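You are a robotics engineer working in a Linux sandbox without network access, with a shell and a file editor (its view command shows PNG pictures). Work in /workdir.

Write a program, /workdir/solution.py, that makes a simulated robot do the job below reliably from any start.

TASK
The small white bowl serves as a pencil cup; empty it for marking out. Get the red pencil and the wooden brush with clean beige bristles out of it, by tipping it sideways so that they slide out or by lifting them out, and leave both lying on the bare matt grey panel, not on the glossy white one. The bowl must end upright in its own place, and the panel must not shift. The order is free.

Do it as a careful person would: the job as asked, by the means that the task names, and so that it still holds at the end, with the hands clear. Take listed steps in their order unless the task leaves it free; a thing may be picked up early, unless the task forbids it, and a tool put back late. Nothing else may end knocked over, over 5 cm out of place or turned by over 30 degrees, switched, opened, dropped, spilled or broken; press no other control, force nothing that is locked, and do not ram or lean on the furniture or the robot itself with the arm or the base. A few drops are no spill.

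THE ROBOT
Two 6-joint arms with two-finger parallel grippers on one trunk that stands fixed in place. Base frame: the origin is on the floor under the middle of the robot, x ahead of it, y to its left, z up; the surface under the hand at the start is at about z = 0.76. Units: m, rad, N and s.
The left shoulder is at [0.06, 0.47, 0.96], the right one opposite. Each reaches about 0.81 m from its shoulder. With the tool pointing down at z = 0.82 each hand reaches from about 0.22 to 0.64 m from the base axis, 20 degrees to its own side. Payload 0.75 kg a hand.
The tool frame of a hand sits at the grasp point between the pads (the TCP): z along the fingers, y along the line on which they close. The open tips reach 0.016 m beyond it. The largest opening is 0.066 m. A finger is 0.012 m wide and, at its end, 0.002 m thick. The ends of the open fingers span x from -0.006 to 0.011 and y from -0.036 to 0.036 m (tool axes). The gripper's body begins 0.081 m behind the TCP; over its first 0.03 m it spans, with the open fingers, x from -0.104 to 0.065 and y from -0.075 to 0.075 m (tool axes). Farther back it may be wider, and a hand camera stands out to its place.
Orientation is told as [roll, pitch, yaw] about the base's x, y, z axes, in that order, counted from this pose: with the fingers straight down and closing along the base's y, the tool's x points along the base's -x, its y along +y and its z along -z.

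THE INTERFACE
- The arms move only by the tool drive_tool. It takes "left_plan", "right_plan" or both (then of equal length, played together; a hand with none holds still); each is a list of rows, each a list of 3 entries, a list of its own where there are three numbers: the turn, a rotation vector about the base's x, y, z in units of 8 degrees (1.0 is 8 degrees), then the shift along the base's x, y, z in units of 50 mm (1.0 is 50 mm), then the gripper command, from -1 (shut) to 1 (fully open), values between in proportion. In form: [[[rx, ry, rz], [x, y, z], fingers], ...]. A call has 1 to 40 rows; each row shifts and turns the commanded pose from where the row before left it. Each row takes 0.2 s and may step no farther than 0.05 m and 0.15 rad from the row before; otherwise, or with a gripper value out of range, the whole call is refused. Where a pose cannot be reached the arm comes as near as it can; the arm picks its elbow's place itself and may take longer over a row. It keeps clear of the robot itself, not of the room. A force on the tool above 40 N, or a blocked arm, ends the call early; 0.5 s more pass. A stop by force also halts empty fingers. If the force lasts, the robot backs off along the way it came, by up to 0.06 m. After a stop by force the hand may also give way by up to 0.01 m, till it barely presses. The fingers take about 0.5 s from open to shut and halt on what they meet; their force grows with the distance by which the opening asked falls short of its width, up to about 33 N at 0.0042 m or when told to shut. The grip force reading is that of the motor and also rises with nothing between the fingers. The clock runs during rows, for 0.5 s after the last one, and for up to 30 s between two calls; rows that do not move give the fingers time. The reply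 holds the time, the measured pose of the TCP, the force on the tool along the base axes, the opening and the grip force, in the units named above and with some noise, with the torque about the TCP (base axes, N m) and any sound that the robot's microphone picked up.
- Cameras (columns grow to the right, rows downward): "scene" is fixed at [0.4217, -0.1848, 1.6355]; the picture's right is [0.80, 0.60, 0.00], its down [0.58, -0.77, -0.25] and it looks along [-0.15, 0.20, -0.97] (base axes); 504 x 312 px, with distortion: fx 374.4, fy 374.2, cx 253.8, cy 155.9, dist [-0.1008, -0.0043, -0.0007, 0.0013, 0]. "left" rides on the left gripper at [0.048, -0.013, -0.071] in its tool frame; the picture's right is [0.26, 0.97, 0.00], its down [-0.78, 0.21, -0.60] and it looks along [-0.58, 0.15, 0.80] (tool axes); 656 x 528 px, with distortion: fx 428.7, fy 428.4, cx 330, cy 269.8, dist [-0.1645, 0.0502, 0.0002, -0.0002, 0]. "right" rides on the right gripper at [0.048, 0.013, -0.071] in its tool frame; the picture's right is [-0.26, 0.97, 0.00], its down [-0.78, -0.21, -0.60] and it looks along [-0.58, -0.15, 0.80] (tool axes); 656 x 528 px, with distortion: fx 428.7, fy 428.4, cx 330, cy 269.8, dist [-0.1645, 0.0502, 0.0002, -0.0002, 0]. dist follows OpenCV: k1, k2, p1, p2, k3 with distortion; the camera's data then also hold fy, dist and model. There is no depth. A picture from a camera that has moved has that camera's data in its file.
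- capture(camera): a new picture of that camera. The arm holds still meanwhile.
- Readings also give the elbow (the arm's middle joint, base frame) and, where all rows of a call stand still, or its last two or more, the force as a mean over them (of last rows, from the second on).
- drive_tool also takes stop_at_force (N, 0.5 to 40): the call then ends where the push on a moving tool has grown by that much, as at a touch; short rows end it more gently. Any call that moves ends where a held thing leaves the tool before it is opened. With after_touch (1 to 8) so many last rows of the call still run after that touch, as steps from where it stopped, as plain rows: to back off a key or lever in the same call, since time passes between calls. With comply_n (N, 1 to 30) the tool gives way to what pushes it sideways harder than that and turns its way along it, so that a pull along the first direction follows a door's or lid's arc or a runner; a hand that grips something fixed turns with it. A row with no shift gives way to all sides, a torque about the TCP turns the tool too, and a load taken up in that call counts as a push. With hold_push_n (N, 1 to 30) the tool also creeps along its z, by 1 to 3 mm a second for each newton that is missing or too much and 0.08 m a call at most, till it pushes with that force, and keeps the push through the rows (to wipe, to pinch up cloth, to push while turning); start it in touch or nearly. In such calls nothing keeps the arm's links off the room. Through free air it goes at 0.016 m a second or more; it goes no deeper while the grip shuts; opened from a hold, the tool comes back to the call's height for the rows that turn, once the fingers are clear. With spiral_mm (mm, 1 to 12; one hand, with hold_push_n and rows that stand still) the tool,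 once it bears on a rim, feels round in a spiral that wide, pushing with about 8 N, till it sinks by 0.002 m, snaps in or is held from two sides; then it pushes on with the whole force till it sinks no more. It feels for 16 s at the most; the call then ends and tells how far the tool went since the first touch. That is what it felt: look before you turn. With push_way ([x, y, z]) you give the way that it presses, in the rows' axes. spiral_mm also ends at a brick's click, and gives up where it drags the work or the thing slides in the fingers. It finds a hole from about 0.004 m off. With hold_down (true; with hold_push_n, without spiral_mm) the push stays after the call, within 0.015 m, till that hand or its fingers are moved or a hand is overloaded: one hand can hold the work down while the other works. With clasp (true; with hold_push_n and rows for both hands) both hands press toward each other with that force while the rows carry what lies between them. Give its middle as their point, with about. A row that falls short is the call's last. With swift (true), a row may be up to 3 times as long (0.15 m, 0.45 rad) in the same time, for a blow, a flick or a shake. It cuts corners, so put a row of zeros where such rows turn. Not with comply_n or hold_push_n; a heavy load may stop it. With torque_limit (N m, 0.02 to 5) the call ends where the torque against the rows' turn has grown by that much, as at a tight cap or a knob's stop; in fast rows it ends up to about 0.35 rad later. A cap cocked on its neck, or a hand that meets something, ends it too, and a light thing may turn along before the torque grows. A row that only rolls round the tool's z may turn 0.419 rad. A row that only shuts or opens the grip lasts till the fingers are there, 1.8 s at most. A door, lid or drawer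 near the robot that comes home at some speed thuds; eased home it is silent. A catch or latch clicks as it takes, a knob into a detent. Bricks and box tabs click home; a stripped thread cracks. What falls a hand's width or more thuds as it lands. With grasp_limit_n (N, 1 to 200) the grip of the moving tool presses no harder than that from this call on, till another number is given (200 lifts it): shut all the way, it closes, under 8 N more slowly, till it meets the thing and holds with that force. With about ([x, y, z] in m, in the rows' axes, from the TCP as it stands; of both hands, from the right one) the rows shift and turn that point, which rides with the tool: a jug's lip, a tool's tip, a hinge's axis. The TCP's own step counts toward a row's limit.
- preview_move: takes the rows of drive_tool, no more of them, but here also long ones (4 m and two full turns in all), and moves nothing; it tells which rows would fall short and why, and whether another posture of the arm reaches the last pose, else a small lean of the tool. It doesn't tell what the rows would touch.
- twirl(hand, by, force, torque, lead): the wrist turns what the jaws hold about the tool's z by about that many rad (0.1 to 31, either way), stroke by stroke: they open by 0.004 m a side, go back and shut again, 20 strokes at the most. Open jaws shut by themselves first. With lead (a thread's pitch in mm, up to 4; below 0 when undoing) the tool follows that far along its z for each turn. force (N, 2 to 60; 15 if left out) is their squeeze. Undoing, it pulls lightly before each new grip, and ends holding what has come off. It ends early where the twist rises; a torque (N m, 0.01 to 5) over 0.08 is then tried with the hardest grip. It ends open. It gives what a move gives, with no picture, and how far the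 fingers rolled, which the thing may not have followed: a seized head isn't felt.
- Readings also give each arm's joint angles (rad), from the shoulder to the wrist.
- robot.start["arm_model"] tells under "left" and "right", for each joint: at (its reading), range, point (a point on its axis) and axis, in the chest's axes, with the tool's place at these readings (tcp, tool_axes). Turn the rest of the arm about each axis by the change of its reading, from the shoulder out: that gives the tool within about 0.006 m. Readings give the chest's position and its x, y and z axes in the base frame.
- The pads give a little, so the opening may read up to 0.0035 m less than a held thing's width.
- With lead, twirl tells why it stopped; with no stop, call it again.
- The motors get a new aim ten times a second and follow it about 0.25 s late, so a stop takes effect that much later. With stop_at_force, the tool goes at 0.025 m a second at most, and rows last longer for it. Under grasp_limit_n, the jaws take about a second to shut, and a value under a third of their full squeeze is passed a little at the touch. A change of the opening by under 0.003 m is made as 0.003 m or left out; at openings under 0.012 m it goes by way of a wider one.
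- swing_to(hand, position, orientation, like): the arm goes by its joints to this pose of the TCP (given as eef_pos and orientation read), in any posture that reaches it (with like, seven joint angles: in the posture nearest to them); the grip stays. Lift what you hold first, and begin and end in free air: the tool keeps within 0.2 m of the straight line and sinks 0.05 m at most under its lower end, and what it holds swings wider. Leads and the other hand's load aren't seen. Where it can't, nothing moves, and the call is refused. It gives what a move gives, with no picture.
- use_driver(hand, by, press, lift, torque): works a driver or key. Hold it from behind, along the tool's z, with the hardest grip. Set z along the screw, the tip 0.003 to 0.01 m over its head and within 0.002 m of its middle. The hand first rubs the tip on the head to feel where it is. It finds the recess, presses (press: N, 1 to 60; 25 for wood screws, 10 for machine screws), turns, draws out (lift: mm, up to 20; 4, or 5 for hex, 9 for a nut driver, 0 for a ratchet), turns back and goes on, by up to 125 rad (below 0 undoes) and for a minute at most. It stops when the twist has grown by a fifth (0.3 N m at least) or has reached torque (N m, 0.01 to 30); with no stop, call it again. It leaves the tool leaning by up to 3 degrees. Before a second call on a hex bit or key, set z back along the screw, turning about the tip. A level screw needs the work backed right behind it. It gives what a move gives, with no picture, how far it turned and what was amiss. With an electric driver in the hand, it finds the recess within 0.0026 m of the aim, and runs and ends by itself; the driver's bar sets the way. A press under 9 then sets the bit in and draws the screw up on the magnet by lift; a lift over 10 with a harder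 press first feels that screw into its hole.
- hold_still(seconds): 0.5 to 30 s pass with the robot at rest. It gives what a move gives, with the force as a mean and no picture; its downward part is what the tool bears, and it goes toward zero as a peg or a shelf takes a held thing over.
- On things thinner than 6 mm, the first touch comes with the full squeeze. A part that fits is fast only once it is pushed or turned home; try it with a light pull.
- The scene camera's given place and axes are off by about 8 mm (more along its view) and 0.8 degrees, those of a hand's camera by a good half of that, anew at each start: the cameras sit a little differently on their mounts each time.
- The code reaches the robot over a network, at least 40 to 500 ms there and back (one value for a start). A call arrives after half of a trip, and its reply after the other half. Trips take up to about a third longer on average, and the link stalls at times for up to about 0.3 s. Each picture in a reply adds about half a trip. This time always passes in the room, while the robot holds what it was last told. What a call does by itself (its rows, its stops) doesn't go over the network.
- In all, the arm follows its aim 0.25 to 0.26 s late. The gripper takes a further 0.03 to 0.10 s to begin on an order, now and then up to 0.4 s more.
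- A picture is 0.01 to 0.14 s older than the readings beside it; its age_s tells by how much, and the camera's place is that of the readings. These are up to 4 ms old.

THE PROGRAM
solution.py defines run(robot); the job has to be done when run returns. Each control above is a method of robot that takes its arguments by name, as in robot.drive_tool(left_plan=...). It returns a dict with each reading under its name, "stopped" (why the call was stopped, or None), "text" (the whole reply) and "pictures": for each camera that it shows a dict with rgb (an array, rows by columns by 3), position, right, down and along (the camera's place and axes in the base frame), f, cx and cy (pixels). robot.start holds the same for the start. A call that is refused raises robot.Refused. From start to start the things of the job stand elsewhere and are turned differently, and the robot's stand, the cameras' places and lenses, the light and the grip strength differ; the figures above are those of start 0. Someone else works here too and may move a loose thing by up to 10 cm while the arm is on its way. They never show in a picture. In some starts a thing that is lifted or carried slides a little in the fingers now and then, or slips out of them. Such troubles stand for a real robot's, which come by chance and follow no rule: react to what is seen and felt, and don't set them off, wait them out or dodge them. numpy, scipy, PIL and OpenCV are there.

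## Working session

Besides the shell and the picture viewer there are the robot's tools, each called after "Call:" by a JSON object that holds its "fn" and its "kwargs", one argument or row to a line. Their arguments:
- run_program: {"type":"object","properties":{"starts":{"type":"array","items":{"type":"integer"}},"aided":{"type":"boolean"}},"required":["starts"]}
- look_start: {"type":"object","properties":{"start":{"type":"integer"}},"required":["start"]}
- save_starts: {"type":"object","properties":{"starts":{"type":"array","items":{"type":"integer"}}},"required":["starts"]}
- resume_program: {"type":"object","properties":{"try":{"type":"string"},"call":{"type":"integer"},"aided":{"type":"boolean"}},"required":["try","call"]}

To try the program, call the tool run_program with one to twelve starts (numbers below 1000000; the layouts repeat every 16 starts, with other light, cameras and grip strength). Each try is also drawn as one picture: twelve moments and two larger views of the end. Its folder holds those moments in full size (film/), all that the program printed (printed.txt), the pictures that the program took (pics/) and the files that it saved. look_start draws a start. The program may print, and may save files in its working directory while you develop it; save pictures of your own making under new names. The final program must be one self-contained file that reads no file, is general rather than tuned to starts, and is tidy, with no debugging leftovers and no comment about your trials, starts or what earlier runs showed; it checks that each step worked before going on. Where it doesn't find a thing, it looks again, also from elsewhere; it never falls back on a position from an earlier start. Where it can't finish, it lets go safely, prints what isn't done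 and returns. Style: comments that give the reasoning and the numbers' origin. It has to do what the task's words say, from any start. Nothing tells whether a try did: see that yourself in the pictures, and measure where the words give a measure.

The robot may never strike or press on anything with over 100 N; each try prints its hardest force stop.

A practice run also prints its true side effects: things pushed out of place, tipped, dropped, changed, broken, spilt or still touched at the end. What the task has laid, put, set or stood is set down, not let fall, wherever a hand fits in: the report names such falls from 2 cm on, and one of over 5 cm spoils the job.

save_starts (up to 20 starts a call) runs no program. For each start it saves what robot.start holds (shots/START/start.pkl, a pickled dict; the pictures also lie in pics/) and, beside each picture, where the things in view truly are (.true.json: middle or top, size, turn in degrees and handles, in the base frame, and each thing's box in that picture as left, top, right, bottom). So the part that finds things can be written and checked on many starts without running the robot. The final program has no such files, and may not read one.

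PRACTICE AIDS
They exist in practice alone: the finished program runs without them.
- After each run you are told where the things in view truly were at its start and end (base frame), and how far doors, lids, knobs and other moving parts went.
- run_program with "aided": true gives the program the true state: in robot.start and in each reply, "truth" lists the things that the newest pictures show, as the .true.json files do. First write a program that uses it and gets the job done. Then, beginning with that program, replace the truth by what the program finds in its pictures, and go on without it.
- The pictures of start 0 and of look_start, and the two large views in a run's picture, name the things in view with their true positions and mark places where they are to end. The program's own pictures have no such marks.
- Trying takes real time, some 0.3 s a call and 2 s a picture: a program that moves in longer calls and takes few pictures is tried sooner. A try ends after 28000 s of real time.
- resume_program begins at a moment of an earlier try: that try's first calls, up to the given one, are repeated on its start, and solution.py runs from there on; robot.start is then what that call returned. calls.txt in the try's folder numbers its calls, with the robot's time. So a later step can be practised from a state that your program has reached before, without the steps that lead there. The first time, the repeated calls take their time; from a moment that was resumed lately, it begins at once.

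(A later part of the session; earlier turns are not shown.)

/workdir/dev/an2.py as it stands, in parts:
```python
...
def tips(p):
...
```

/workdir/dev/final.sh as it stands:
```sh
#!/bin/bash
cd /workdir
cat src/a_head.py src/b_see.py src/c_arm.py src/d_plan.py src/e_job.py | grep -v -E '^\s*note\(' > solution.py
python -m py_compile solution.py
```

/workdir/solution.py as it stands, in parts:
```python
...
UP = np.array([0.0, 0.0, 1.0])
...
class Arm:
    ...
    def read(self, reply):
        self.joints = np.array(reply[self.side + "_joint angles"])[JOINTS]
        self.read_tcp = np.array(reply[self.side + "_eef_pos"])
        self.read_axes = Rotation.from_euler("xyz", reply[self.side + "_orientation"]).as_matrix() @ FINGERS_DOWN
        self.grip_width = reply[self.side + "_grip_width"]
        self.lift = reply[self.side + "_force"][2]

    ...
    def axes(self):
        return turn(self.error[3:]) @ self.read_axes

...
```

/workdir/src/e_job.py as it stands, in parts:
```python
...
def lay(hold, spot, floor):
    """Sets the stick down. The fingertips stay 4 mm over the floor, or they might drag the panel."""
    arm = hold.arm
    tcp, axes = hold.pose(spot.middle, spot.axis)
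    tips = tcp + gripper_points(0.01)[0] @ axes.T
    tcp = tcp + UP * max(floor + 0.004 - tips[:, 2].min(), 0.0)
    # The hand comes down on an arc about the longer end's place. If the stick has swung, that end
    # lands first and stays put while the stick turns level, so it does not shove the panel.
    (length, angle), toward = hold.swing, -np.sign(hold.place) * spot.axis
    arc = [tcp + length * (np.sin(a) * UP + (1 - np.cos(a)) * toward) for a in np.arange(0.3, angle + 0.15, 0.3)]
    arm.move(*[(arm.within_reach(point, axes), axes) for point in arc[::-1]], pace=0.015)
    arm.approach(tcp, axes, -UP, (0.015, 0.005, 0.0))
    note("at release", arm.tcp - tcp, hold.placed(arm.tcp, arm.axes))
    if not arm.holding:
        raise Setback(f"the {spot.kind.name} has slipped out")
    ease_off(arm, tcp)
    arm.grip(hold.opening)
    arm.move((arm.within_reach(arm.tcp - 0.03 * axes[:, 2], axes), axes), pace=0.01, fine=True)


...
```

```bash
cd /workdir && python - <<'E'
def sub(f,a,b):
    s=open(f).read(); assert s.count(a)==1,(f,a,s.count(a)); open(f,'w').write(s.replace(a,b))
f='src/e_job.py'
sub(f,'''    """Sets the stick down. The fingertips stay 4 mm over the floor, or they might drag the panel."""
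''','''    """Sets the stick down. The fingertips stay 4 mm over the floor, or they might drag the panel,
    and up to 7 mm if the hand leans, since its height was measured with it upright."""
''')
sub(f,'''    tcp = tcp + UP * max(floor + 0.004 - tips[:, 2].min(), 0.0)
''','''    tcp = tcp + UP * max(floor + 0.004 + 0.005 * np.linalg.norm(axes[:2, 2]) - tips[:, 2].min(), 0.0)
''')
E
dev/final.sh; awk 'length>120{print FILENAME": "FNR}' solution.py; python -m pyflakes solution.py 2>&1 | head; cp solution.py dev/final_v4.py; diff dev/final_v3.py solution.py
```

```text
python3.13: No module named pyflakes
358c358,359
<     the panel there is nothing like them but each other; elsewhere they must show in full."""
---
>     the panel there is nothing like them but each other. Elsewhere red blotches on the slats and the
>     white panel's brown side look alike, so there a stick must show in full length and width, with its mark."""
365c366,368
<             in_full = share > 0.7 and all(sighting.whole) and (kind is PENCIL or max(marks) > 0.09)
---
>             # The scene camera blurs the eraser, but the blotches as well.
>             marked = max(marks) > 0.09 or (kind is PENCIL and picture.tcp is None)
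>             in_full = share > 0.7 and all(sighting.whole) and sighting.width > 0.5 * max(kind.widths[1]) and marked
450a454
>         self.lift = reply[self.side + "_force"][2]
464a469,473
>     @property
>     def bears(self):
>         """Whether the fingertips press on something. Friction alone reads up to 7 N upward on the way down."""
>         return self.lift > 7.2
> 
552c561
<     def approach(self, tcp, axes, direction, stops):
---
>     def approach(self, tcp, axes, direction, stops, feel=False):
555c564,565
<         the hand rather leans a trifle: a degree counts as a millimetre."""
---
>         the hand rather leans a trifle: a degree counts as a millimetre.
>         With `feel` it ends early if the fingertips meet a top, instead of pressing on it."""
566a577,578
>             if feel and distance < stops[0] and self.bears:
>                 break
736,738c748,751
< BITE = 0.0085    # the stick's axis lies this far above the fingertips: a sure hold, and little to fall
< PLAY = 0.005     # between each finger and the stick, on the way in and out
< CLEAR_Z = 0.865  # a TCP this high clears all things; the tallest is a stick that leans on the rim (0.845)
---
> BITE = 0.0085     # the stick's axis lies this far above the fingertips: a sure hold, and little to fall
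> PLAY = 0.005      # between each finger and the stick, on the way in and out
> FLAT_LEAN = 0.15  # costs 1 on a flat top: a finger that leans so has one corner 2 mm above the other
> CLEAR_Z = 0.865   # a TCP this high clears all things; the tallest is a stick that leans on the rim (0.845)
870,871c883
<         # Off a flat top a leaning finger would get only one corner beside the stick.
<         cost = strain(arm, tcp, axes) + (place / 0.018) ** 2 + (lean / (0.2 if flat else 0.8)) ** 2
---
>         cost = strain(arm, tcp, axes) + (place / 0.018) ** 2 + (lean / (FLAT_LEAN if flat else 0.8)) ** 2
930c942
<     takes = [strain(taker, tcps, axes_along(way * axes) @ turn([0, lean, 0])) + (lean / 0.2) ** 2
---
>     takes = [strain(taker, tcps, axes_along(way * axes) @ turn([0, lean, 0])) + (lean / FLAT_LEAN) ** 2
1066,1067c1078,1079
<     """A hand that has stopped short of its aim bears on the panel, and its fingers would drag that along
<     as they open or shut. The least step upward that the shoulder follows takes the load off."""
---
>     """A hand that has stopped short of its aim bears on the top. As they open or shut, its fingers would scrape
>     over that, or drag the panel along. The least step upward that the shoulder follows takes the load off."""
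1077,1078c1089,1090
<     arm.approach(tcp, axes, axes[:, 2], (0.02, 0.006, 0.0))
<     if lies_flat(stick) and panel.margin(tcp) > -hold.opening / 2:
---
>     arm.approach(tcp, axes, axes[:, 2], (0.02, 0.006, 0.0), feel=lies_flat(stick))
>     if lies_flat(stick) and (arm.bears or panel.margin(tcp) > -hold.opening / 2):
1108c1120,1121
<     """Sets the stick down. The fingertips stay 4 mm over the floor, or they might drag the panel."""
---
>     """Sets the stick down. The fingertips stay 4 mm over the floor, or they might drag the panel,
>     and up to 7 mm if the hand leans, since its height was measured with it upright."""
1112c1125
<     tcp = tcp + UP * max(floor + 0.004 - tips[:, 2].min(), 0.0)
---
>     tcp = tcp + UP * max(floor + 0.004 + 0.005 * np.linalg.norm(axes[:2, 2]) - tips[:, 2].min(), 0.0)
1134a1148
>         self.sought = {}   # where to look first for a stick that the scene camera does not show
1154,1155c1168,1170
<             side = np.sign(arm.shoulder[1])
<             for x, y in [place[:2] for place in likely] + [(0.50, 0.20 * side), (0.32, 0.22 * side), (0.32, 0.0)]:
---
>             # The views overlap by a stick's length, so that one of them shows it whole.
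>             sweep = product((0.30, 0.48), np.sign(arm.shoulder[1]) * np.array([0.0, 0.14, 0.28]))
>             for x, y in [place[:2] for place in likely] + list(sweep):
1171d1185
<                 likely[:] = bowl, panel.middle
1173a1188
>                 likely[:] = [place for kind, place in self.sought.items() if kind not in sticks] + [bowl, panel.middle]
1178a1194
>         self.sought.update({kind: stick.middle for kind, stick in sticks.items()})
1234c1250
<         self.taken = hold, stick
---
>         self.taken, self.sought[stick.kind] = (hold, stick), plan.spot.middle
```

Call:
{"fn": "run_program", "kwargs": {
  "starts": [150,151,152,153,154,155,156,157,158,159,160,161]
}}

```text
start 150: the program ran to its end; ended at 109 s after 63 calls; force stops 0; side effects: none; picture: runs/037_start150/film.png
truly, at the start (base frame, m): pencil middle [0.435, 0.099, 0.81], turned -90.0 degrees; bare panel top [0.362, -0.15, 0.768], turned -98.0 degrees; paint brush middle [0.46, 0.099, 0.809], turned -93.0 degrees; small bowl middle [0.45, 0.06, 0.786], turned -90.0 degrees; bare panel middle [0.362, -0.15, 0.764], turned -96.0 degrees; unpainted slat middle [0.58, 0.3, 0.764], turned -89.0 degrees; unpainted slat middle [0.586, 0.348, 0.764], turned -90.0 degrees; unpainted slat middle [0.58, 0.396, 0.764], turned -87.0 degrees; painted board middle [0.655, -0.114, 0.764], turned -91.0 degrees; red-blotched slat middle [0.682, -0.059, 0.772], turned -88.0 degrees; pink-and-green slat middle [0.682, -0.088, 0.772], turned -90.0 degrees; red-streaked slat middle [0.682, -0.122, 0.772], turned -92.0 degrees; blue-dabbed slat middle [0.681, -0.155, 0.772], turned -91.0 degrees; red-tipped slat middle [0.677, -0.182, 0.772], turned -92.0 degrees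; unpainted slat middle [0.586, 0.444, 0.764], turned -90.0 degrees; lid middle [0.78, 0.11, 0.806], turned -90.0 degrees
truly, at the end (base frame, m): pencil middle [0.351, -0.168, 0.772], turned -165.0 degrees; bare panel top [0.362, -0.15, 0.768], turned -98.0 degrees; paint brush middle [0.359, -0.121, 0.772], turned -164.0 degrees; veined round pebble middle [0.491, -0.59, 0.767], turned 66.0 degrees; chipped pebble middle [0.506, -0.59, 0.768], turned 111.0 degrees; round pebble middle [0.5, -0.606, 0.769], turned -29.0 degrees; small veined angular pebble middle [0.515, -0.58, 0.767], turned 22.0 degrees; speckled round pebble middle [0.5, -0.623, 0.767], turned -142.0 degrees; glue brush middle [0.54, -0.463, 0.764], turned 38.0 degrees; large angular pebble middle [0.529, -0.591, 0.771], turned -136.0 degrees; small veined round pebble middle [0.499, -0.637, 0.767], turned -80.0 degrees; veined angular pebble middle [0.519, -0.614, 0.767], turned 40.0 degrees; speckled long pebble middle [0.512, -0.629, 0.766], turned 34.0 degrees; speckled round pebble middle [0.5, -0.655, 0.767], turned 147.0 degrees; speckled round pebble middle [0.515, -0.644, 0.77], turned -163.0 degrees; long pebble middle [0.552, -0.58, 0.767], turned 14.0 degrees
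The pencil lies on the grey panel.
The brush lies on the grey panel.

start 151: the program ran to its end; ended at 99 s after 65 calls; force stops 0; side effects: none; picture: runs/037_start151/film.png
truly, at the start (base frame, m): pencil middle [0.435, 0.099, 0.81], turned -90.0 degrees; bare panel top [0.321, -0.14, 0.768], turned 166.0 degrees; paint brush middle [0.46, 0.099, 0.809], turned -93.0 degrees; bare panel middle [0.321, -0.14, 0.764], turned 168.0 degrees; small bowl middle [0.45, 0.06, 0.786], turned -90.0 degrees; painted board middle [0.655, -0.114, 0.764], turned -91.0 degrees; red-tipped slat middle [0.677, -0.182, 0.772], turned -92.0 degrees; blue-dabbed slat middle [0.681, -0.155, 0.772], turned -91.0 degrees; red-streaked slat middle [0.682, -0.122, 0.772], turned -92.0 degrees; pink-and-green slat middle [0.682, -0.088, 0.772], turned -90.0 degrees; red-blotched slat middle [0.682, -0.059, 0.772], turned -88.0 degrees; paper sheet middle [0.65, -0.3, 0.76], its own corners [[0.502, -0.195, 0.76], [0.502, -0.405, 0.761], [0.798, -0.405, 0.761], [0.799, -0.195, 0.76]], 100% lying open; glued panel middle [0.657, -0.293, 0.764], turned -88.0 degrees; glue brush middle [0.54, -0.463, 0.764], turned 38.0 degrees; unpainted slat middle [0.58, 0.3, 0.764], turned -89.0 degrees; unpainted slat middle [0.586, 0.348, 0.764], turned -90.0 degrees
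truly, at the end (base frame, m): pencil middle [0.345, -0.152, 0.772], turned -82.0 degrees; bare panel top [0.321, -0.14, 0.768], turned 166.0 degrees; paint brush middle [0.29, -0.132, 0.772], turned -83.0 degrees; veined round pebble middle [0.491, -0.59, 0.767], turned 66.0 degrees; chipped pebble middle [0.506, -0.59, 0.768], turned 111.0 degrees; round pebble middle [0.5, -0.606, 0.769], turned -29.0 degrees; small veined angular pebble middle [0.515, -0.58, 0.767], turned 22.0 degrees; speckled round pebble middle [0.5, -0.623, 0.767], turned -142.0 degrees; glue brush middle [0.54, -0.463, 0.764], turned 38.0 degrees; large angular pebble middle [0.529, -0.591, 0.771], turned -136.0 degrees; small veined round pebble middle [0.499, -0.637, 0.767], turned -80.0 degrees; veined angular pebble middle [0.519, -0.614, 0.767], turned 40.0 degrees; speckled long pebble middle [0.512, -0.629, 0.766], turned 34.0 degrees; speckled round pebble middle [0.5, -0.655, 0.767], turned 147.0 degrees; speckled round pebble middle [0.515, -0.644, 0.77], turned -163.0 degrees; long pebble middle [0.552, -0.58, 0.767], turned 14.0 degrees
The pencil lies on the grey panel.
The brush lies on the grey panel.

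start 152: the program ran to its end; ended at 186 s after 99 calls; force stops 1, the hardest at 40 N; side effects: none; picture: runs/037_start152/film.png
truly, at the start (base frame, m): pencil middle [0.435, 0.149, 0.81], turned -90.0 degrees; bare panel top [0.352, -0.099, 0.768], turned 150.0 degrees; paint brush middle [0.46, 0.149, 0.809], turned -93.0 degrees; bare panel middle [0.352, -0.099, 0.764], turned 152.0 degrees; unpainted slat middle [0.58, 0.35, 0.764], turned -89.0 degrees; small bowl middle [0.45, 0.11, 0.786], turned -90.0 degrees; unpainted slat middle [0.586, 0.398, 0.764], turned -90.0 degrees; unpainted slat middle [0.58, 0.446, 0.764], turned -87.0 degrees; unpainted slat middle [0.586, 0.494, 0.764], turned -90.0 degrees; unpainted slat middle [0.58, 0.542, 0.764], turned -91.0 degrees; lid middle [0.78, 0.25, 0.806], turned -90.0 degrees; black paint pot middle [0.78, 0.25, 0.784], turned -90.0 degrees; lid middle [0.78, 0.16, 0.806], turned -90.0 degrees; red paint pot middle [0.78, 0.16, 0.784], turned -90.0 degrees; painted board middle [0.655, -0.064, 0.764], turned -91.0 degrees; pink-and-green slat middle [0.682, -0.039, 0.772], turned -90.0 degrees
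truly, at the end (base frame, m): pencil middle [0.371, -0.113, 0.772], turned -92.0 degrees; bare panel top [0.352, -0.099, 0.768], turned 150.0 degrees; paint brush middle [0.324, -0.079, 0.772], turned -102.0 degrees; veined round pebble middle [0.491, -0.54, 0.767], turned 66.0 degrees; small long pebble middle [0.5, -0.528, 0.766], turned -166.0 degrees; round pebble middle [0.5, -0.556, 0.769], turned -29.0 degrees; chipped pebble middle [0.506, -0.54, 0.768], turned 111.0 degrees; small veined angular pebble middle [0.515, -0.53, 0.767], turned 22.0 degrees; speckled round pebble middle [0.499, -0.573, 0.767], turned -142.0 degrees; small veined round pebble middle [0.499, -0.587, 0.767], turned -80.0 degrees; large angular pebble middle [0.529, -0.541, 0.771], turned -136.0 degrees; veined angular pebble middle [0.518, -0.564, 0.767], turned 40.0 degrees; speckled long pebble middle [0.512, -0.579, 0.766], turned 34.0 degrees; speckled round pebble middle [0.5, -0.605, 0.767], turned 147.0 degrees; speckled round pebble middle [0.515, -0.594, 0.77], turned -163.0 degrees; round pebble middle [0.495, -0.624, 0.77], turned 125.0 degrees
Setback: the left arm stopped: stopped in row 3 (left hand): the force on the tool passed its limit at 40 N (the readings are from after the stop); the commanded pose is now the measured one
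The pencil lies on the grey panel.
The brush lies on the grey panel.

start 153: the program ran to its end; ended at 100 s after 63 calls; force stops 0; side effects: none; picture: runs/037_start153/film.png
truly, at the start (base frame, m): pencil middle [0.435, 0.149, 0.81], turned -90.0 degrees; bare panel top [0.353, -0.082, 0.768], turned -1.0 degrees; paint brush middle [0.46, 0.149, 0.809], turned -93.0 degrees; unpainted slat middle [0.58, 0.35, 0.764], turned -89.0 degrees; bare panel middle [0.353, -0.082, 0.764], turned 1.0 degrees; small bowl middle [0.45, 0.11, 0.786], turned -90.0 degrees; unpainted slat middle [0.586, 0.398, 0.764], turned -90.0 degrees; unpainted slat middle [0.58, 0.446, 0.764], turned -87.0 degrees; unpainted slat middle [0.586, 0.494, 0.764], turned -90.0 degrees; unpainted slat middle [0.58, 0.542, 0.764], turned -91.0 degrees; lid middle [0.78, 0.25, 0.806], turned -90.0 degrees; painted board middle [0.655, -0.064, 0.764], turned -91.0 degrees; black paint pot middle [0.78, 0.25, 0.784], turned -90.0 degrees; red-tipped slat middle [0.677, -0.132, 0.772], turned -92.0 degrees; blue-dabbed slat middle [0.681, -0.105, 0.772], turned -91.0 degrees; red-streaked slat middle [0.682, -0.072, 0.772], turned -92.0 degrees
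truly, at the end (base frame, m): pencil middle [0.322, -0.085, 0.772], turned -67.0 degrees; bare panel top [0.353, -0.082, 0.768], turned -1.0 degrees; paint brush middle [0.378, -0.087, 0.772], turned -71.0 degrees; veined round pebble middle [0.491, -0.54, 0.767], turned 66.0 degrees; small long pebble middle [0.5, -0.528, 0.766], turned -166.0 degrees; round pebble middle [0.5, -0.556, 0.769], turned -29.0 degrees; chipped pebble middle [0.506, -0.54, 0.768], turned 111.0 degrees; small veined angular pebble middle [0.515, -0.53, 0.767], turned 22.0 degrees; speckled round pebble middle [0.499, -0.573, 0.767], turned -142.0 degrees; small veined round pebble middle [0.499, -0.587, 0.767], turned -80.0 degrees; large angular pebble middle [0.529, -0.541, 0.771], turned -136.0 degrees; veined angular pebble middle [0.518, -0.564, 0.767], turned 40.0 degrees; speckled long pebble middle [0.512, -0.579, 0.766], turned 34.0 degrees; speckled round pebble middle [0.5, -0.605, 0.767], turned 147.0 degrees; speckled round pebble middle [0.515, -0.594, 0.77], turned -163.0 degrees; round pebble middle [0.495, -0.624, 0.77], turned 125.0 degrees
The pencil lies on the grey panel.
The brush lies on the grey panel.

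start 154: the program ran to its end; ended at 174 s after 93 calls; force stops 0; side effects: none; picture: runs/037_start154/film.png
truly, at the start (base frame, m): pencil middle [0.435, 0.099, 0.81], turned -90.0 degrees; bare panel top [0.429, -0.172, 0.768], turned -158.0 degrees; paint brush middle [0.46, 0.099, 0.809], turned -93.0 degrees; bare panel middle [0.429, -0.172, 0.764], turned -156.0 degrees; small bowl middle [0.45, 0.06, 0.786], turned -90.0 degrees; unpainted slat middle [0.58, 0.3, 0.764], turned -89.0 degrees; painted board middle [0.655, -0.114, 0.764], turned -91.0 degrees; unpainted slat middle [0.586, 0.348, 0.764], turned -90.0 degrees; red-streaked slat middle [0.682, -0.122, 0.772], turned -92.0 degrees; blue-dabbed slat middle [0.681, -0.155, 0.772], turned -91.0 degrees; pink-and-green slat middle [0.682, -0.089, 0.772], turned -90.0 degrees; red-tipped slat middle [0.677, -0.182, 0.772], turned -92.0 degrees; red-blotched slat middle [0.682, -0.059, 0.772], turned -88.0 degrees; unpainted slat middle [0.58, 0.396, 0.764], turned -87.0 degrees; paper sheet middle [0.65, -0.3, 0.76], its own corners [[0.501, -0.195, 0.76], [0.501, -0.405, 0.761], [0.798, -0.405, 0.761], [0.798, -0.195, 0.76]], 100% lying open; glued panel middle [0.657, -0.293, 0.764], turned -88.0 degrees
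truly, at the end (base frame, m): pencil middle [0.455, -0.167, 0.772], turned -86.0 degrees; bare panel top [0.429, -0.172, 0.768], turned -158.0 degrees; paint brush middle [0.404, -0.187, 0.772], turned -86.0 degrees; veined round pebble middle [0.491, -0.59, 0.767], turned 66.0 degrees; chipped pebble middle [0.506, -0.59, 0.768], turned 111.0 degrees; round pebble middle [0.5, -0.606, 0.769], turned -29.0 degrees; small veined angular pebble middle [0.515, -0.58, 0.767], turned 22.0 degrees; glue brush middle [0.54, -0.463, 0.764], turned 38.0 degrees; speckled round pebble middle [0.499, -0.623, 0.767], turned -142.0 degrees; large angular pebble middle [0.529, -0.591, 0.771], turned -136.0 degrees; veined angular pebble middle [0.518, -0.614, 0.767], turned 40.0 degrees; small veined round pebble middle [0.499, -0.637, 0.767], turned -80.0 degrees; speckled long pebble middle [0.512, -0.629, 0.766], turned 34.0 degrees; long pebble middle [0.552, -0.58, 0.767], turned 14.0 degrees; speckled round pebble middle [0.515, -0.644, 0.77], turned -163.0 degrees; angular pebble middle [0.537, -0.615, 0.769], turned -60.0 degrees
The pencil lies on the grey panel.
The brush lies on the grey panel.

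start 155: the program ran to its end; ended at 100 s after 65 calls; force stops 0; side effects: none; picture: runs/037_start155/film.png
truly, at the start (base frame, m): pencil middle [0.435, 0.049, 0.81], turned -90.0 degrees; bare panel top [0.418, -0.232, 0.768], turned -72.0 degrees; paint brush middle [0.46, 0.049, 0.809], turned -93.0 degrees; bare panel middle [0.418, -0.232, 0.764], turned -70.0 degrees; small bowl middle [0.45, 0.01, 0.786], turned -90.0 degrees; painted board middle [0.655, -0.164, 0.764], turned -91.0 degrees; unpainted slat middle [0.58, 0.25, 0.764], turned -89.0 degrees; red-tipped slat middle [0.677, -0.232, 0.772], turned -92.0 degrees; blue-dabbed slat middle [0.681, -0.205, 0.772], turned -91.0 degrees; red-streaked slat middle [0.682, -0.172, 0.772], turned -92.0 degrees; pink-and-green slat middle [0.682, -0.139, 0.772], turned -90.0 degrees; red-blotched slat middle [0.682, -0.109, 0.772], turned -88.0 degrees; paper sheet middle [0.65, -0.35, 0.76], its own corners [[0.501, -0.245, 0.76], [0.501, -0.455, 0.761], [0.798, -0.455, 0.761], [0.798, -0.245, 0.76]], 100% lying open; glued panel middle [0.657, -0.343, 0.764], turned -88.0 degrees; unpainted slat middle [0.586, 0.298, 0.764], turned -90.0 degrees; unpainted slat middle [0.58, 0.346, 0.764], turned -87.0 degrees
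truly, at the end (base frame, m): pencil middle [0.404, -0.198, 0.772], turned -138.0 degrees; bare panel top [0.418, -0.232, 0.768], turned -72.0 degrees; paint brush middle [0.42, -0.237, 0.772], turned -139.0 degrees; glue brush middle [0.54, -0.513, 0.764], turned 38.0 degrees; veined round pebble middle [0.491, -0.64, 0.767], turned 66.0 degrees; chipped pebble middle [0.506, -0.64, 0.768], turned 111.0 degrees; small veined angular pebble middle [0.515, -0.63, 0.767], turned 22.0 degrees; round pebble middle [0.5, -0.656, 0.769], turned -29.0 degrees; unpainted slat middle [0.58, 0.442, 0.764], turned -91.0 degrees; bare panel middle [0.418, -0.232, 0.764], turned -70.0 degrees; large angular pebble middle [0.529, -0.641, 0.771], turned -136.0 degrees; speckled round pebble middle [0.499, -0.673, 0.767], turned -142.0 degrees; unpainted slat middle [0.586, 0.394, 0.764], turned -90.0 degrees; veined angular pebble middle [0.518, -0.664, 0.767], turned 40.0 degrees; long pebble middle [0.552, -0.63, 0.767], turned 14.0 degrees; speckled long pebble middle [0.512, -0.679, 0.766], turned 34.0 degrees
The pencil lies on the grey panel.
The brush lies on the grey panel.

start 156: the program ran to its end; ended at 202 s after 97 calls; force stops 0; side effects: none; picture: runs/037_start156/film.png
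truly, at the start (base frame, m): pencil middle [0.435, 0.099, 0.81], turned -90.0 degrees; bare panel top [0.389, -0.119, 0.768], turned -6.0 degrees; paint brush middle [0.46, 0.099, 0.809], turned -93.0 degrees; bare panel middle [0.389, -0.119, 0.764], turned -4.0 degrees; small bowl middle [0.45, 0.06, 0.786], turned -90.0 degrees; unpainted slat middle [0.58, 0.3, 0.764], turned -89.0 degrees; painted board middle [0.655, -0.114, 0.764], turned -91.0 degrees; pink-and-green slat middle [0.682, -0.088, 0.772], turned -90.0 degrees; red-streaked slat middle [0.682, -0.122, 0.772], turned -92.0 degrees; blue-dabbed slat middle [0.681, -0.155, 0.772], turned -91.0 degrees; red-blotched slat middle [0.682, -0.059, 0.772], turned -88.0 degrees; red-tipped slat middle [0.677, -0.182, 0.772], turned -92.0 degrees; unpainted slat middle [0.586, 0.348, 0.764], turned -90.0 degrees; paper sheet middle [0.65, -0.3, 0.76], its own corners [[0.502, -0.195, 0.76], [0.502, -0.405, 0.761], [0.798, -0.405, 0.761], [0.799, -0.195, 0.76]], 100% lying open; glued panel middle [0.657, -0.293, 0.764], turned -88.0 degrees; unpainted slat middle [0.58, 0.396, 0.764], turned -87.0 degrees
truly, at the end (base frame, m): pencil middle [0.42, -0.107, 0.772], turned -115.0 degrees; bare panel top [0.389, -0.119, 0.768], turned -6.0 degrees; paint brush middle [0.347, -0.117, 0.772], turned -105.0 degrees; veined round pebble middle [0.491, -0.59, 0.767], turned 66.0 degrees; chipped pebble middle [0.506, -0.59, 0.768], turned 111.0 degrees; round pebble middle [0.5, -0.606, 0.769], turned -29.0 degrees; small veined angular pebble middle [0.515, -0.58, 0.767], turned 22.0 degrees; glue brush middle [0.54, -0.463, 0.764], turned 38.0 degrees; speckled round pebble middle [0.5, -0.623, 0.767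], turned -142.0 degrees; large angular pebble middle [0.529, -0.591, 0.771], turned -136.0 degrees; veined angular pebble middle [0.519, -0.614, 0.767], turned 40.0 degrees; small veined round pebble middle [0.499, -0.637, 0.767], turned -80.0 degrees; speckled long pebble middle [0.512, -0.629, 0.766], turned 34.0 degrees; long pebble middle [0.552, -0.58, 0.767], turned 14.0 degrees; speckled round pebble middle [0.515, -0.644, 0.77], turned -163.0 degrees; angular pebble middle [0.537, -0.615, 0.769], turned -60.0 degrees
The pencil lies on the grey panel.
The brush lies on the grey panel.
The panel is NOT in its place, but 0.01 m from it.

start 157: the program ran to its end; ended at 99 s after 64 calls; force stops 0; side effects: none; picture: runs/037_start157/film.png
truly, at the start (base frame, m): pencil middle [0.435, 0.049, 0.81], turned -90.0 degrees; bare panel top [0.393, -0.167, 0.768], turned 72.0 degrees; paint brush middle [0.46, 0.049, 0.809], turned -93.0 degrees; bare panel middle [0.393, -0.167, 0.764], turned 74.0 degrees; small bowl middle [0.45, 0.01, 0.786], turned -90.0 degrees; unpainted slat middle [0.58, 0.25, 0.764], turned -89.0 degrees; painted board middle [0.655, -0.164, 0.764], turned -91.0 degrees; red-streaked slat middle [0.682, -0.172, 0.772], turned -92.0 degrees; blue-dabbed slat middle [0.681, -0.205, 0.772], turned -91.0 degrees; red-tipped slat middle [0.677, -0.232, 0.772], turned -92.0 degrees; pink-and-green slat middle [0.682, -0.139, 0.772], turned -90.0 degrees; unpainted slat middle [0.586, 0.298, 0.764], turned -90.0 degrees; red-blotched slat middle [0.682, -0.109, 0.772], turned -88.0 degrees; paper sheet middle [0.65, -0.35, 0.76], its own corners [[0.501, -0.245, 0.76], [0.501, -0.455, 0.761], [0.798, -0.455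, 0.761], [0.798, -0.245, 0.76]], 100% lying open; glued panel middle [0.657, -0.343, 0.764], turned -88.0 degrees; unpainted slat middle [0.58, 0.346, 0.764], turned -87.0 degrees
truly, at the end (base frame, m): pencil middle [0.389, -0.193, 0.772], turned -175.0 degrees; bare panel top [0.393, -0.167, 0.768], turned 72.0 degrees; paint brush middle [0.401, -0.141, 0.772], turned -175.0 degrees; glue brush middle [0.54, -0.513, 0.764], turned 38.0 degrees; chipped pebble middle [0.506, -0.64, 0.768], turned 111.0 degrees; small veined angular pebble middle [0.515, -0.63, 0.767], turned 22.0 degrees; round pebble middle [0.5, -0.656, 0.769], turned -29.0 degrees; unpainted slat middle [0.58, 0.442, 0.764], turned -91.0 degrees; large angular pebble middle [0.529, -0.641, 0.771], turned -136.0 degrees; unpainted slat middle [0.586, 0.394, 0.764], turned -90.0 degrees; veined angular pebble middle [0.518, -0.664, 0.767], turned 40.0 degrees; long pebble middle [0.552, -0.63, 0.767], turned 14.0 degrees; unpainted slat middle [0.58, 0.346, 0.764], turned -87.0 degrees; angular pebble middle [0.546, -0.65, 0.768], turned 112.0 degrees; angular pebble middle [0.537, -0.665, 0.769], turned -60.0 degrees; speckled round pebble middle [0.515, -0.694, 0.77], turned -163.0 degrees
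The pencil lies on the grey panel.
The brush lies on the grey panel.

start 158: the program ran to its end; ended at 98 s after 64 calls; force stops 0; side effects: none; picture: runs/037_start158/film.png
truly, at the start (base frame, m): pencil middle [0.435, 0.049, 0.81], turned -90.0 degrees; bare panel top [0.412, -0.176, 0.768], turned 10.0 degrees; paint brush middle [0.46, 0.049, 0.809], turned -93.0 degrees; bare panel middle [0.412, -0.176, 0.764], turned 12.0 degrees; small bowl middle [0.45, 0.01, 0.786], turned -90.0 degrees; painted board middle [0.655, -0.164, 0.764], turned -91.0 degrees; red-tipped slat middle [0.677, -0.232, 0.772], turned -92.0 degrees; blue-dabbed slat middle [0.681, -0.205, 0.772], turned -91.0 degrees; red-streaked slat middle [0.682, -0.172, 0.772], turned -92.0 degrees; paper sheet middle [0.65, -0.35, 0.76], its own corners [[0.501, -0.245, 0.76], [0.501, -0.455, 0.761], [0.798, -0.455, 0.761], [0.798, -0.245, 0.76]], 100% lying open; glued panel middle [0.657, -0.343, 0.764], turned -88.0 degrees; pink-and-green slat middle [0.682, -0.139, 0.772], turned -90.0 degrees; red-blotched slat middle [0.682, -0.109, 0.772], turned -88.0 degrees; glue brush middle [0.54, -0.513, 0.764], turned 38.0 degrees; unpainted slat middle [0.58, 0.25, 0.764], turned -89.0 degrees; unpainted slat middle [0.586, 0.298, 0.764], turned -90.0 degrees
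truly, at the end (base frame, m): pencil middle [0.385, -0.177, 0.772], turned -96.0 degrees; bare panel top [0.412, -0.176, 0.768], turned 10.0 degrees; paint brush middle [0.434, -0.168, 0.772], turned -95.0 degrees; glue brush middle [0.54, -0.513, 0.764], turned 38.0 degrees; veined round pebble middle [0.491, -0.64, 0.767], turned 66.0 degrees; chipped pebble middle [0.506, -0.64, 0.768], turned 111.0 degrees; small veined angular pebble middle [0.515, -0.63, 0.767], turned 22.0 degrees; round pebble middle [0.5, -0.656, 0.769], turned -29.0 degrees; unpainted slat middle [0.58, 0.442, 0.764], turned -91.0 degrees; large angular pebble middle [0.529, -0.641, 0.771], turned -136.0 degrees; speckled round pebble middle [0.499, -0.673, 0.767], turned -142.0 degrees; unpainted slat middle [0.586, 0.394, 0.764], turned -90.0 degrees; veined angular pebble middle [0.518, -0.664, 0.767], turned 40.0 degrees; long pebble middle [0.552, -0.63, 0.767], turned 14.0 degrees; speckled long pebble middle [0.512, -0.679, 0.766], turned 34.0 degrees; unpainted slat middle [0.58, 0.346, 0.764], turned -87.0 degrees
The pencil lies on the grey panel.
The brush lies on the grey panel.

start 159: the program ran to its end; ended at 185 s after 122 calls; force stops 0; side effects: none; picture: runs/037_start159/film.png
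truly, at the start (base frame, m): pencil middle [0.435, 0.149, 0.81], turned -90.0 degrees; bare panel top [0.415, -0.138, 0.768], turned 33.0 degrees; paint brush middle [0.46, 0.149, 0.809], turned -93.0 degrees; bare panel middle [0.415, -0.138, 0.764], turned 35.0 degrees; small bowl middle [0.45, 0.11, 0.786], turned -90.0 degrees; unpainted slat middle [0.58, 0.35, 0.764], turned -89.0 degrees; unpainted slat middle [0.586, 0.398, 0.764], turned -90.0 degrees; painted board middle [0.655, -0.064, 0.764], turned -91.0 degrees; red-tipped slat middle [0.677, -0.132, 0.772], turned -92.0 degrees; blue-dabbed slat middle [0.681, -0.105, 0.772], turned -91.0 degrees; red-streaked slat middle [0.682, -0.072, 0.772], turned -92.0 degrees; pink-and-green slat middle [0.682, -0.038, 0.772], turned -90.0 degrees; unpainted slat middle [0.58, 0.446, 0.764], turned -87.0 degrees; red-blotched slat middle [0.682, -0.009, 0.772], turned -88.0 degrees; paper sheet middle [0.65, -0.25, 0.76], its own corners [[0.502, -0.145, 0.76], [0.502, -0.355, 0.761], [0.798, -0.355, 0.761], [0.798, -0.145, 0.76]], 100% lying open; glued panel middle [0.657, -0.243, 0.764], turned -88.0 degrees
truly, at the end (base frame, m): pencil middle [0.395, -0.162, 0.772], turned -76.0 degrees; bare panel top [0.415, -0.138, 0.768], turned 33.0 degrees; paint brush middle [0.437, -0.126, 0.772], turned -76.0 degrees; veined round pebble middle [0.491, -0.54, 0.767], turned 66.0 degrees; small long pebble middle [0.5, -0.528, 0.766], turned -166.0 degrees; round pebble middle [0.5, -0.556, 0.769], turned -29.0 degrees; chipped pebble middle [0.506, -0.54, 0.768], turned 111.0 degrees; small veined angular pebble middle [0.515, -0.53, 0.767], turned 22.0 degrees; speckled round pebble middle [0.5, -0.573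, 0.767], turned -142.0 degrees; small veined round pebble middle [0.499, -0.587, 0.767], turned -80.0 degrees; large angular pebble middle [0.529, -0.541, 0.771], turned -136.0 degrees; veined angular pebble middle [0.519, -0.564, 0.767], turned 40.0 degrees; speckled long pebble middle [0.512, -0.579, 0.766], turned 34.0 degrees; speckled round pebble middle [0.5, -0.605, 0.767], turned 147.0 degrees; speckled round pebble middle [0.515, -0.594, 0.77], turned -163.0 degrees; round pebble middle [0.495, -0.624, 0.77], turned 125.0 degrees
The pencil lies on the grey panel.
The brush lies on the grey panel.

start 160: the program ran to its end; ended at 214 s after 136 calls; force stops 0; side effects: none; picture: runs/037_start160/film.png
truly, at the start (base frame, m): pencil middle [0.435, 0.149, 0.81], turned -90.0 degrees; bare panel top [0.348, -0.121, 0.768], turned -72.0 degrees; paint brush middle [0.46, 0.149, 0.809], turned -93.0 degrees; small bowl middle [0.45, 0.11, 0.786], turned -90.0 degrees; bare panel middle [0.348, -0.121, 0.764], turned -70.0 degrees; unpainted slat middle [0.58, 0.35, 0.764], turned -89.0 degrees; unpainted slat middle [0.586, 0.398, 0.764], turned -90.0 degrees; unpainted slat middle [0.58, 0.446, 0.764], turned -87.0 degrees; unpainted slat middle [0.586, 0.494, 0.764], turned -90.0 degrees; unpainted slat middle [0.58, 0.542, 0.764], turned -91.0 degrees; painted board middle [0.655, -0.064, 0.764], turned -91.0 degrees; lid middle [0.78, 0.25, 0.806], turned -90.0 degrees; red-tipped slat middle [0.677, -0.132, 0.772], turned -92.0 degrees; blue-dabbed slat middle [0.681, -0.105, 0.772], turned -91.0 degrees; red-streaked slat middle [0.682, -0.072, 0.772], turned -92.0 degrees; black paint pot middle [0.78, 0.25, 0.784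], turned -90.0 degrees
truly, at the end (base frame, m): pencil middle [0.357, -0.15, 0.772], turned -140.0 degrees; bare panel top [0.348, -0.121, 0.768], turned -72.0 degrees; paint brush middle [0.342, -0.097, 0.772], turned -140.0 degrees; veined round pebble middle [0.491, -0.54, 0.767], turned 66.0 degrees; small long pebble middle [0.5, -0.528, 0.766], turned -166.0 degrees; round pebble middle [0.5, -0.556, 0.769], turned -29.0 degrees; chipped pebble middle [0.506, -0.54, 0.768], turned 111.0 degrees; small veined angular pebble middle [0.515, -0.53, 0.767], turned 22.0 degrees; speckled round pebble middle [0.499, -0.573, 0.767], turned -142.0 degrees; small veined round pebble middle [0.499, -0.587, 0.767], turned -80.0 degrees; large angular pebble middle [0.529, -0.541, 0.771], turned -136.0 degrees; veined angular pebble middle [0.518, -0.564, 0.767], turned 40.0 degrees; speckled long pebble middle [0.512, -0.579, 0.766], turned 34.0 degrees; speckled round pebble middle [0.5, -0.605, 0.767], turned 147.0 degrees; speckled round pebble middle [0.515, -0.594, 0.77], turned -163.0 degrees; round pebble middle [0.495, -0.624, 0.77], turned 125.0 degrees
Setback: the brush is no longer under the hand
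The pencil lies on the grey panel.
The brush lies on the grey panel.

start 161: the program ran to its end; ended at 94 s after 63 calls; force stops 0; side effects: none; picture: runs/037_start161/film.png
truly, at the start (base frame, m): pencil middle [0.435, 0.049, 0.81], turned -90.0 degrees; bare panel top [0.393, -0.197, 0.768], turned 155.0 degrees; paint brush middle [0.46, 0.049, 0.809], turned -93.0 degrees; bare panel middle [0.393, -0.197, 0.764], turned 157.0 degrees; small bowl middle [0.45, 0.01, 0.786], turned -90.0 degrees; painted board middle [0.655, -0.164, 0.764], turned -91.0 degrees; red-streaked slat middle [0.682, -0.172, 0.772], turned -92.0 degrees; blue-dabbed slat middle [0.681, -0.205, 0.772], turned -91.0 degrees; red-tipped slat middle [0.677, -0.232, 0.772], turned -92.0 degrees; pink-and-green slat middle [0.682, -0.139, 0.772], turned -90.0 degrees; red-blotched slat middle [0.682, -0.109, 0.772], turned -88.0 degrees; paper sheet middle [0.65, -0.35, 0.76], its own corners [[0.501, -0.245, 0.76], [0.501, -0.455, 0.761], [0.798, -0.455, 0.761], [0.798, -0.245, 0.76]], 100% lying open; glued panel middle [0.657, -0.343, 0.764], turned -88.0 degrees; glue brush middle [0.54, -0.513, 0.764], turned 38.0 degrees
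truly, at the end (base frame, m): pencil middle [0.353, -0.179, 0.772], turned -128.0 degrees; bare panel top [0.393, -0.197, 0.768], turned 155.0 degrees; paint brush middle [0.414, -0.2, 0.772], turned -136.0 degrees; glue brush middle [0.54, -0.513, 0.764], turned 38.0 degrees; veined round pebble middle [0.491, -0.64, 0.767], turned 66.0 degrees; chipped pebble middle [0.506, -0.64, 0.768], turned 111.0 degrees; small veined angular pebble middle [0.515, -0.63, 0.767], turned 22.0 degrees; round pebble middle [0.5, -0.656, 0.769], turned -29.0 degrees; unpainted slat middle [0.58, 0.442, 0.764], turned -91.0 degrees; large angular pebble middle [0.529, -0.641, 0.771], turned -136.0 degrees; speckled round pebble middle [0.499, -0.673, 0.767], turned -142.0 degrees; unpainted slat middle [0.586, 0.394, 0.764], turned -90.0 degrees; veined angular pebble middle [0.518, -0.664, 0.767], turned 40.0 degrees; bare panel middle [0.393, -0.197, 0.764], turned 157.0 degrees; long pebble middle [0.552, -0.63, 0.767], turned 14.0 degrees; unpainted slat middle [0.58, 0.346, 0.764], turned -87.0 degrees
The pencil lies on the grey panel.
The brush lies on the grey panel.
```

```bash
cd /workdir && cat dev/replay.py dev/replay2.py dev/forces.py | head -120; cut -c1-200 runs/037_start152/calls.txt | sed -n 1,60p
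```

```text
"""Replays logged replies through a build of the program, to see what the close looks measure."""
import sys, pickle, glob, io, contextlib, importlib.util, numpy as np
from multiprocessing import Pool
def load(path):
    spec = importlib.util.spec_from_file_location('S', path); S = importlib.util.module_from_spec(spec); sys.modules['S'] = S; spec.loader.exec_module(S); return S
class End(BaseException): pass
class Fake:
    class Refused(Exception): pass
        s.start, s.log = pickle.load(open(path, 'rb')); s.i = 0
    def __getattr__(s, name):
        def call(**k):
            while s.i < len(s.log) and s.log[s.i][0] == 'capture' and name != 'capture': s.i += 1
            if s.i >= len(s.log) or s.log[s.i][0] != name: raise End(f'diverged at {s.i}/{len(s.log)}')
            n, kk, r = s.log[s.i]; s.i += 1
            if name == 'capture' and kk != k: raise End(f'diverged at {s.i}')
            return r
        return call
def one(run):
    S = load('dev/final_v2.py'); out = []; robot = Fake(run + '/log.pkl')
    sight = S.sight_stick
    def spy(picture, guess):
        s = sight(picture, guess)
        caller = sys._getframe(1).f_code.co_name
        if s is not None and caller == 'close_in':
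            off = (s.ends - guess.middle) @ guess.axis - guess.kind.paint
            out.append((run[5:], robot.i, guess.kind.name, off * 1e3, s.whole, bool(S.lies_flat(guess)), [S.end_mark(e, guess.kind) for e in (s.reversed(), s)]))
        return s
    S.sight_stick = spy
    try:
        with contextlib.redirect_stdout(io.StringIO()): S.run(robot)
    except End as e: print(run, e)
    return out
if __name__ == '__main__':
    with Pool(4) as p:
        for out in p.imap(one, sys.argv[1:]):
            for r, i, k, off, whole, flat, marks in out:
                print(r, i, k, 'flat' if flat else 'bowl', np.round(off, 1), [int(w) for w in whole], np.round(marks, 2))
import sys, io, contextlib, os
os.environ['OMP_NUM_THREADS']=os.environ['OPENBLAS_NUM_THREADS']='1'
sys.path.insert(0,'dev')
from replay import *
def one(run):
    S = load('dev/cand_v3.py'); out = []; robot = Fake(run + '/log.pkl')
    ls, ms = S.least_squares, S.measure_stick; last = {}
    def spy_ls(*a, **k):
        last['f'] = ls(*a, **k); return last['f']
    def spy(seen, guess):
        st, m = ms(seen, guess); f = last['f']; old = np.sqrt(2 * f.cost)
        if sys._getframe(1).f_code.co_name == 'close_in':
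            out.append((run[5:], robot.i, guess.kind.name, 'flat' if S.lies_flat(st) else 'bowl', len(seen), round(old, 1), round(m, 1), np.round(np.sinh(f.fun[[-3, -1]] / 1.5), 1)))
        return st, old
    S.least_squares, S.measure_stick = spy_ls, spy
    try:
        with contextlib.redirect_stdout(io.StringIO()): S.run(robot)
    except End as e: pass
    except Exception as e: print(run, 'ERR', repr(e)[:80])
    return out
if __name__ == '__main__':
    with Pool(2) as p:
        for out in p.imap(one, [r for r in sys.argv[1:] if os.path.exists(r + '/log.pkl')]):
            for o in out: print(*o, flush=True)
import sys, pickle, numpy as np, re
np.set_printoptions(suppress=True, linewidth=200)
for run in sys.argv[1:]:
    start, log = pickle.load(open(run + '/log.pkl', 'rb'))
    notes = open(run + '/notes.txt').read().split('\n')
    last = None
    for l in notes:
        if 'close fit' in l: last = l
        if 'at grasp' in l or 'STOPPED' in l and 'force' in l:
            n = int(l.split()[0]); z = float(re.search(r'\[\w+ \[(.*?)\]', last).group(1).split()[2])
            if z > 785: continue
            print(run[5:], last[:110]); print('     ', l[:120])
            for name, k, r in log[n-4:n+1]:
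                if name != 'drive_tool': continue
                s = list(k)[0].split('_')[0]
                print('        ', s, np.round(np.array(r[s + '_eef_pos']) * 1e3, 1), 'F', r[s + '_force'], 'elbow', r[s + '_joint angles'][3], r['stopped'] and 'STOP')
1 2.5 s drive_tool
2 3.6 s swing_to
3 7.4 s drive_tool
4 8.4 s swing_to
5 8.8 s capture
6 16.4 s drive_tool
7 16.7 s capture
8 18.3 s drive_tool
9 18.6 s capture
10 21.8 s drive_tool
11 22.1 s capture
12 23.9 s drive_tool
13 24.2 s capture
14 26.1 s drive_tool
15 26.4 s capture
16 30.1 s drive_tool
17 30.5 s capture
18 32.4 s drive_tool
19 32.7 s capture
20 34.1 s drive_tool
21 35.7 s drive_tool
22 37.5 s drive_tool
23 38.9 s drive_tool
24 40.1 s drive_tool
25 42.3 s drive_tool
26 47.3 s drive_tool
27 49.7 s drive_tool
28 51.2 s drive_tool
29 52.8 s drive_tool
30 54.3 s drive_tool
31 55.5 s drive_tool
32 57.7 s drive_tool
33 59.3 s drive_tool
34 63.9 s drive_tool
35 64.2 s capture
36 71.4 s drive_tool
37 71.7 s capture
38 75.2 s drive_tool
39 75.6 s capture
40 77.4 s drive_tool
41 77.7 s capture
42 79.5 s drive_tool
43 79.7 s capture
44 82.4 s drive_tool
45 82.7 s capture
46 84.5 s drive_tool
47 84.8 s capture
48 86.3 s drive_tool
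49 87.9 s drive_tool
50 89.5 s drive_tool
51 90.9 s drive_tool
52 92.1 s drive_tool
53 94.5 s drive_tool
54 99.3 s drive_tool
55 101.5 s drive_tool
56 103.3 s drive_tool
57 105.0 s drive_tool
58 106.5 s drive_tool
59 107.9 s drive_tool
60 110.1 s drive_tool
```

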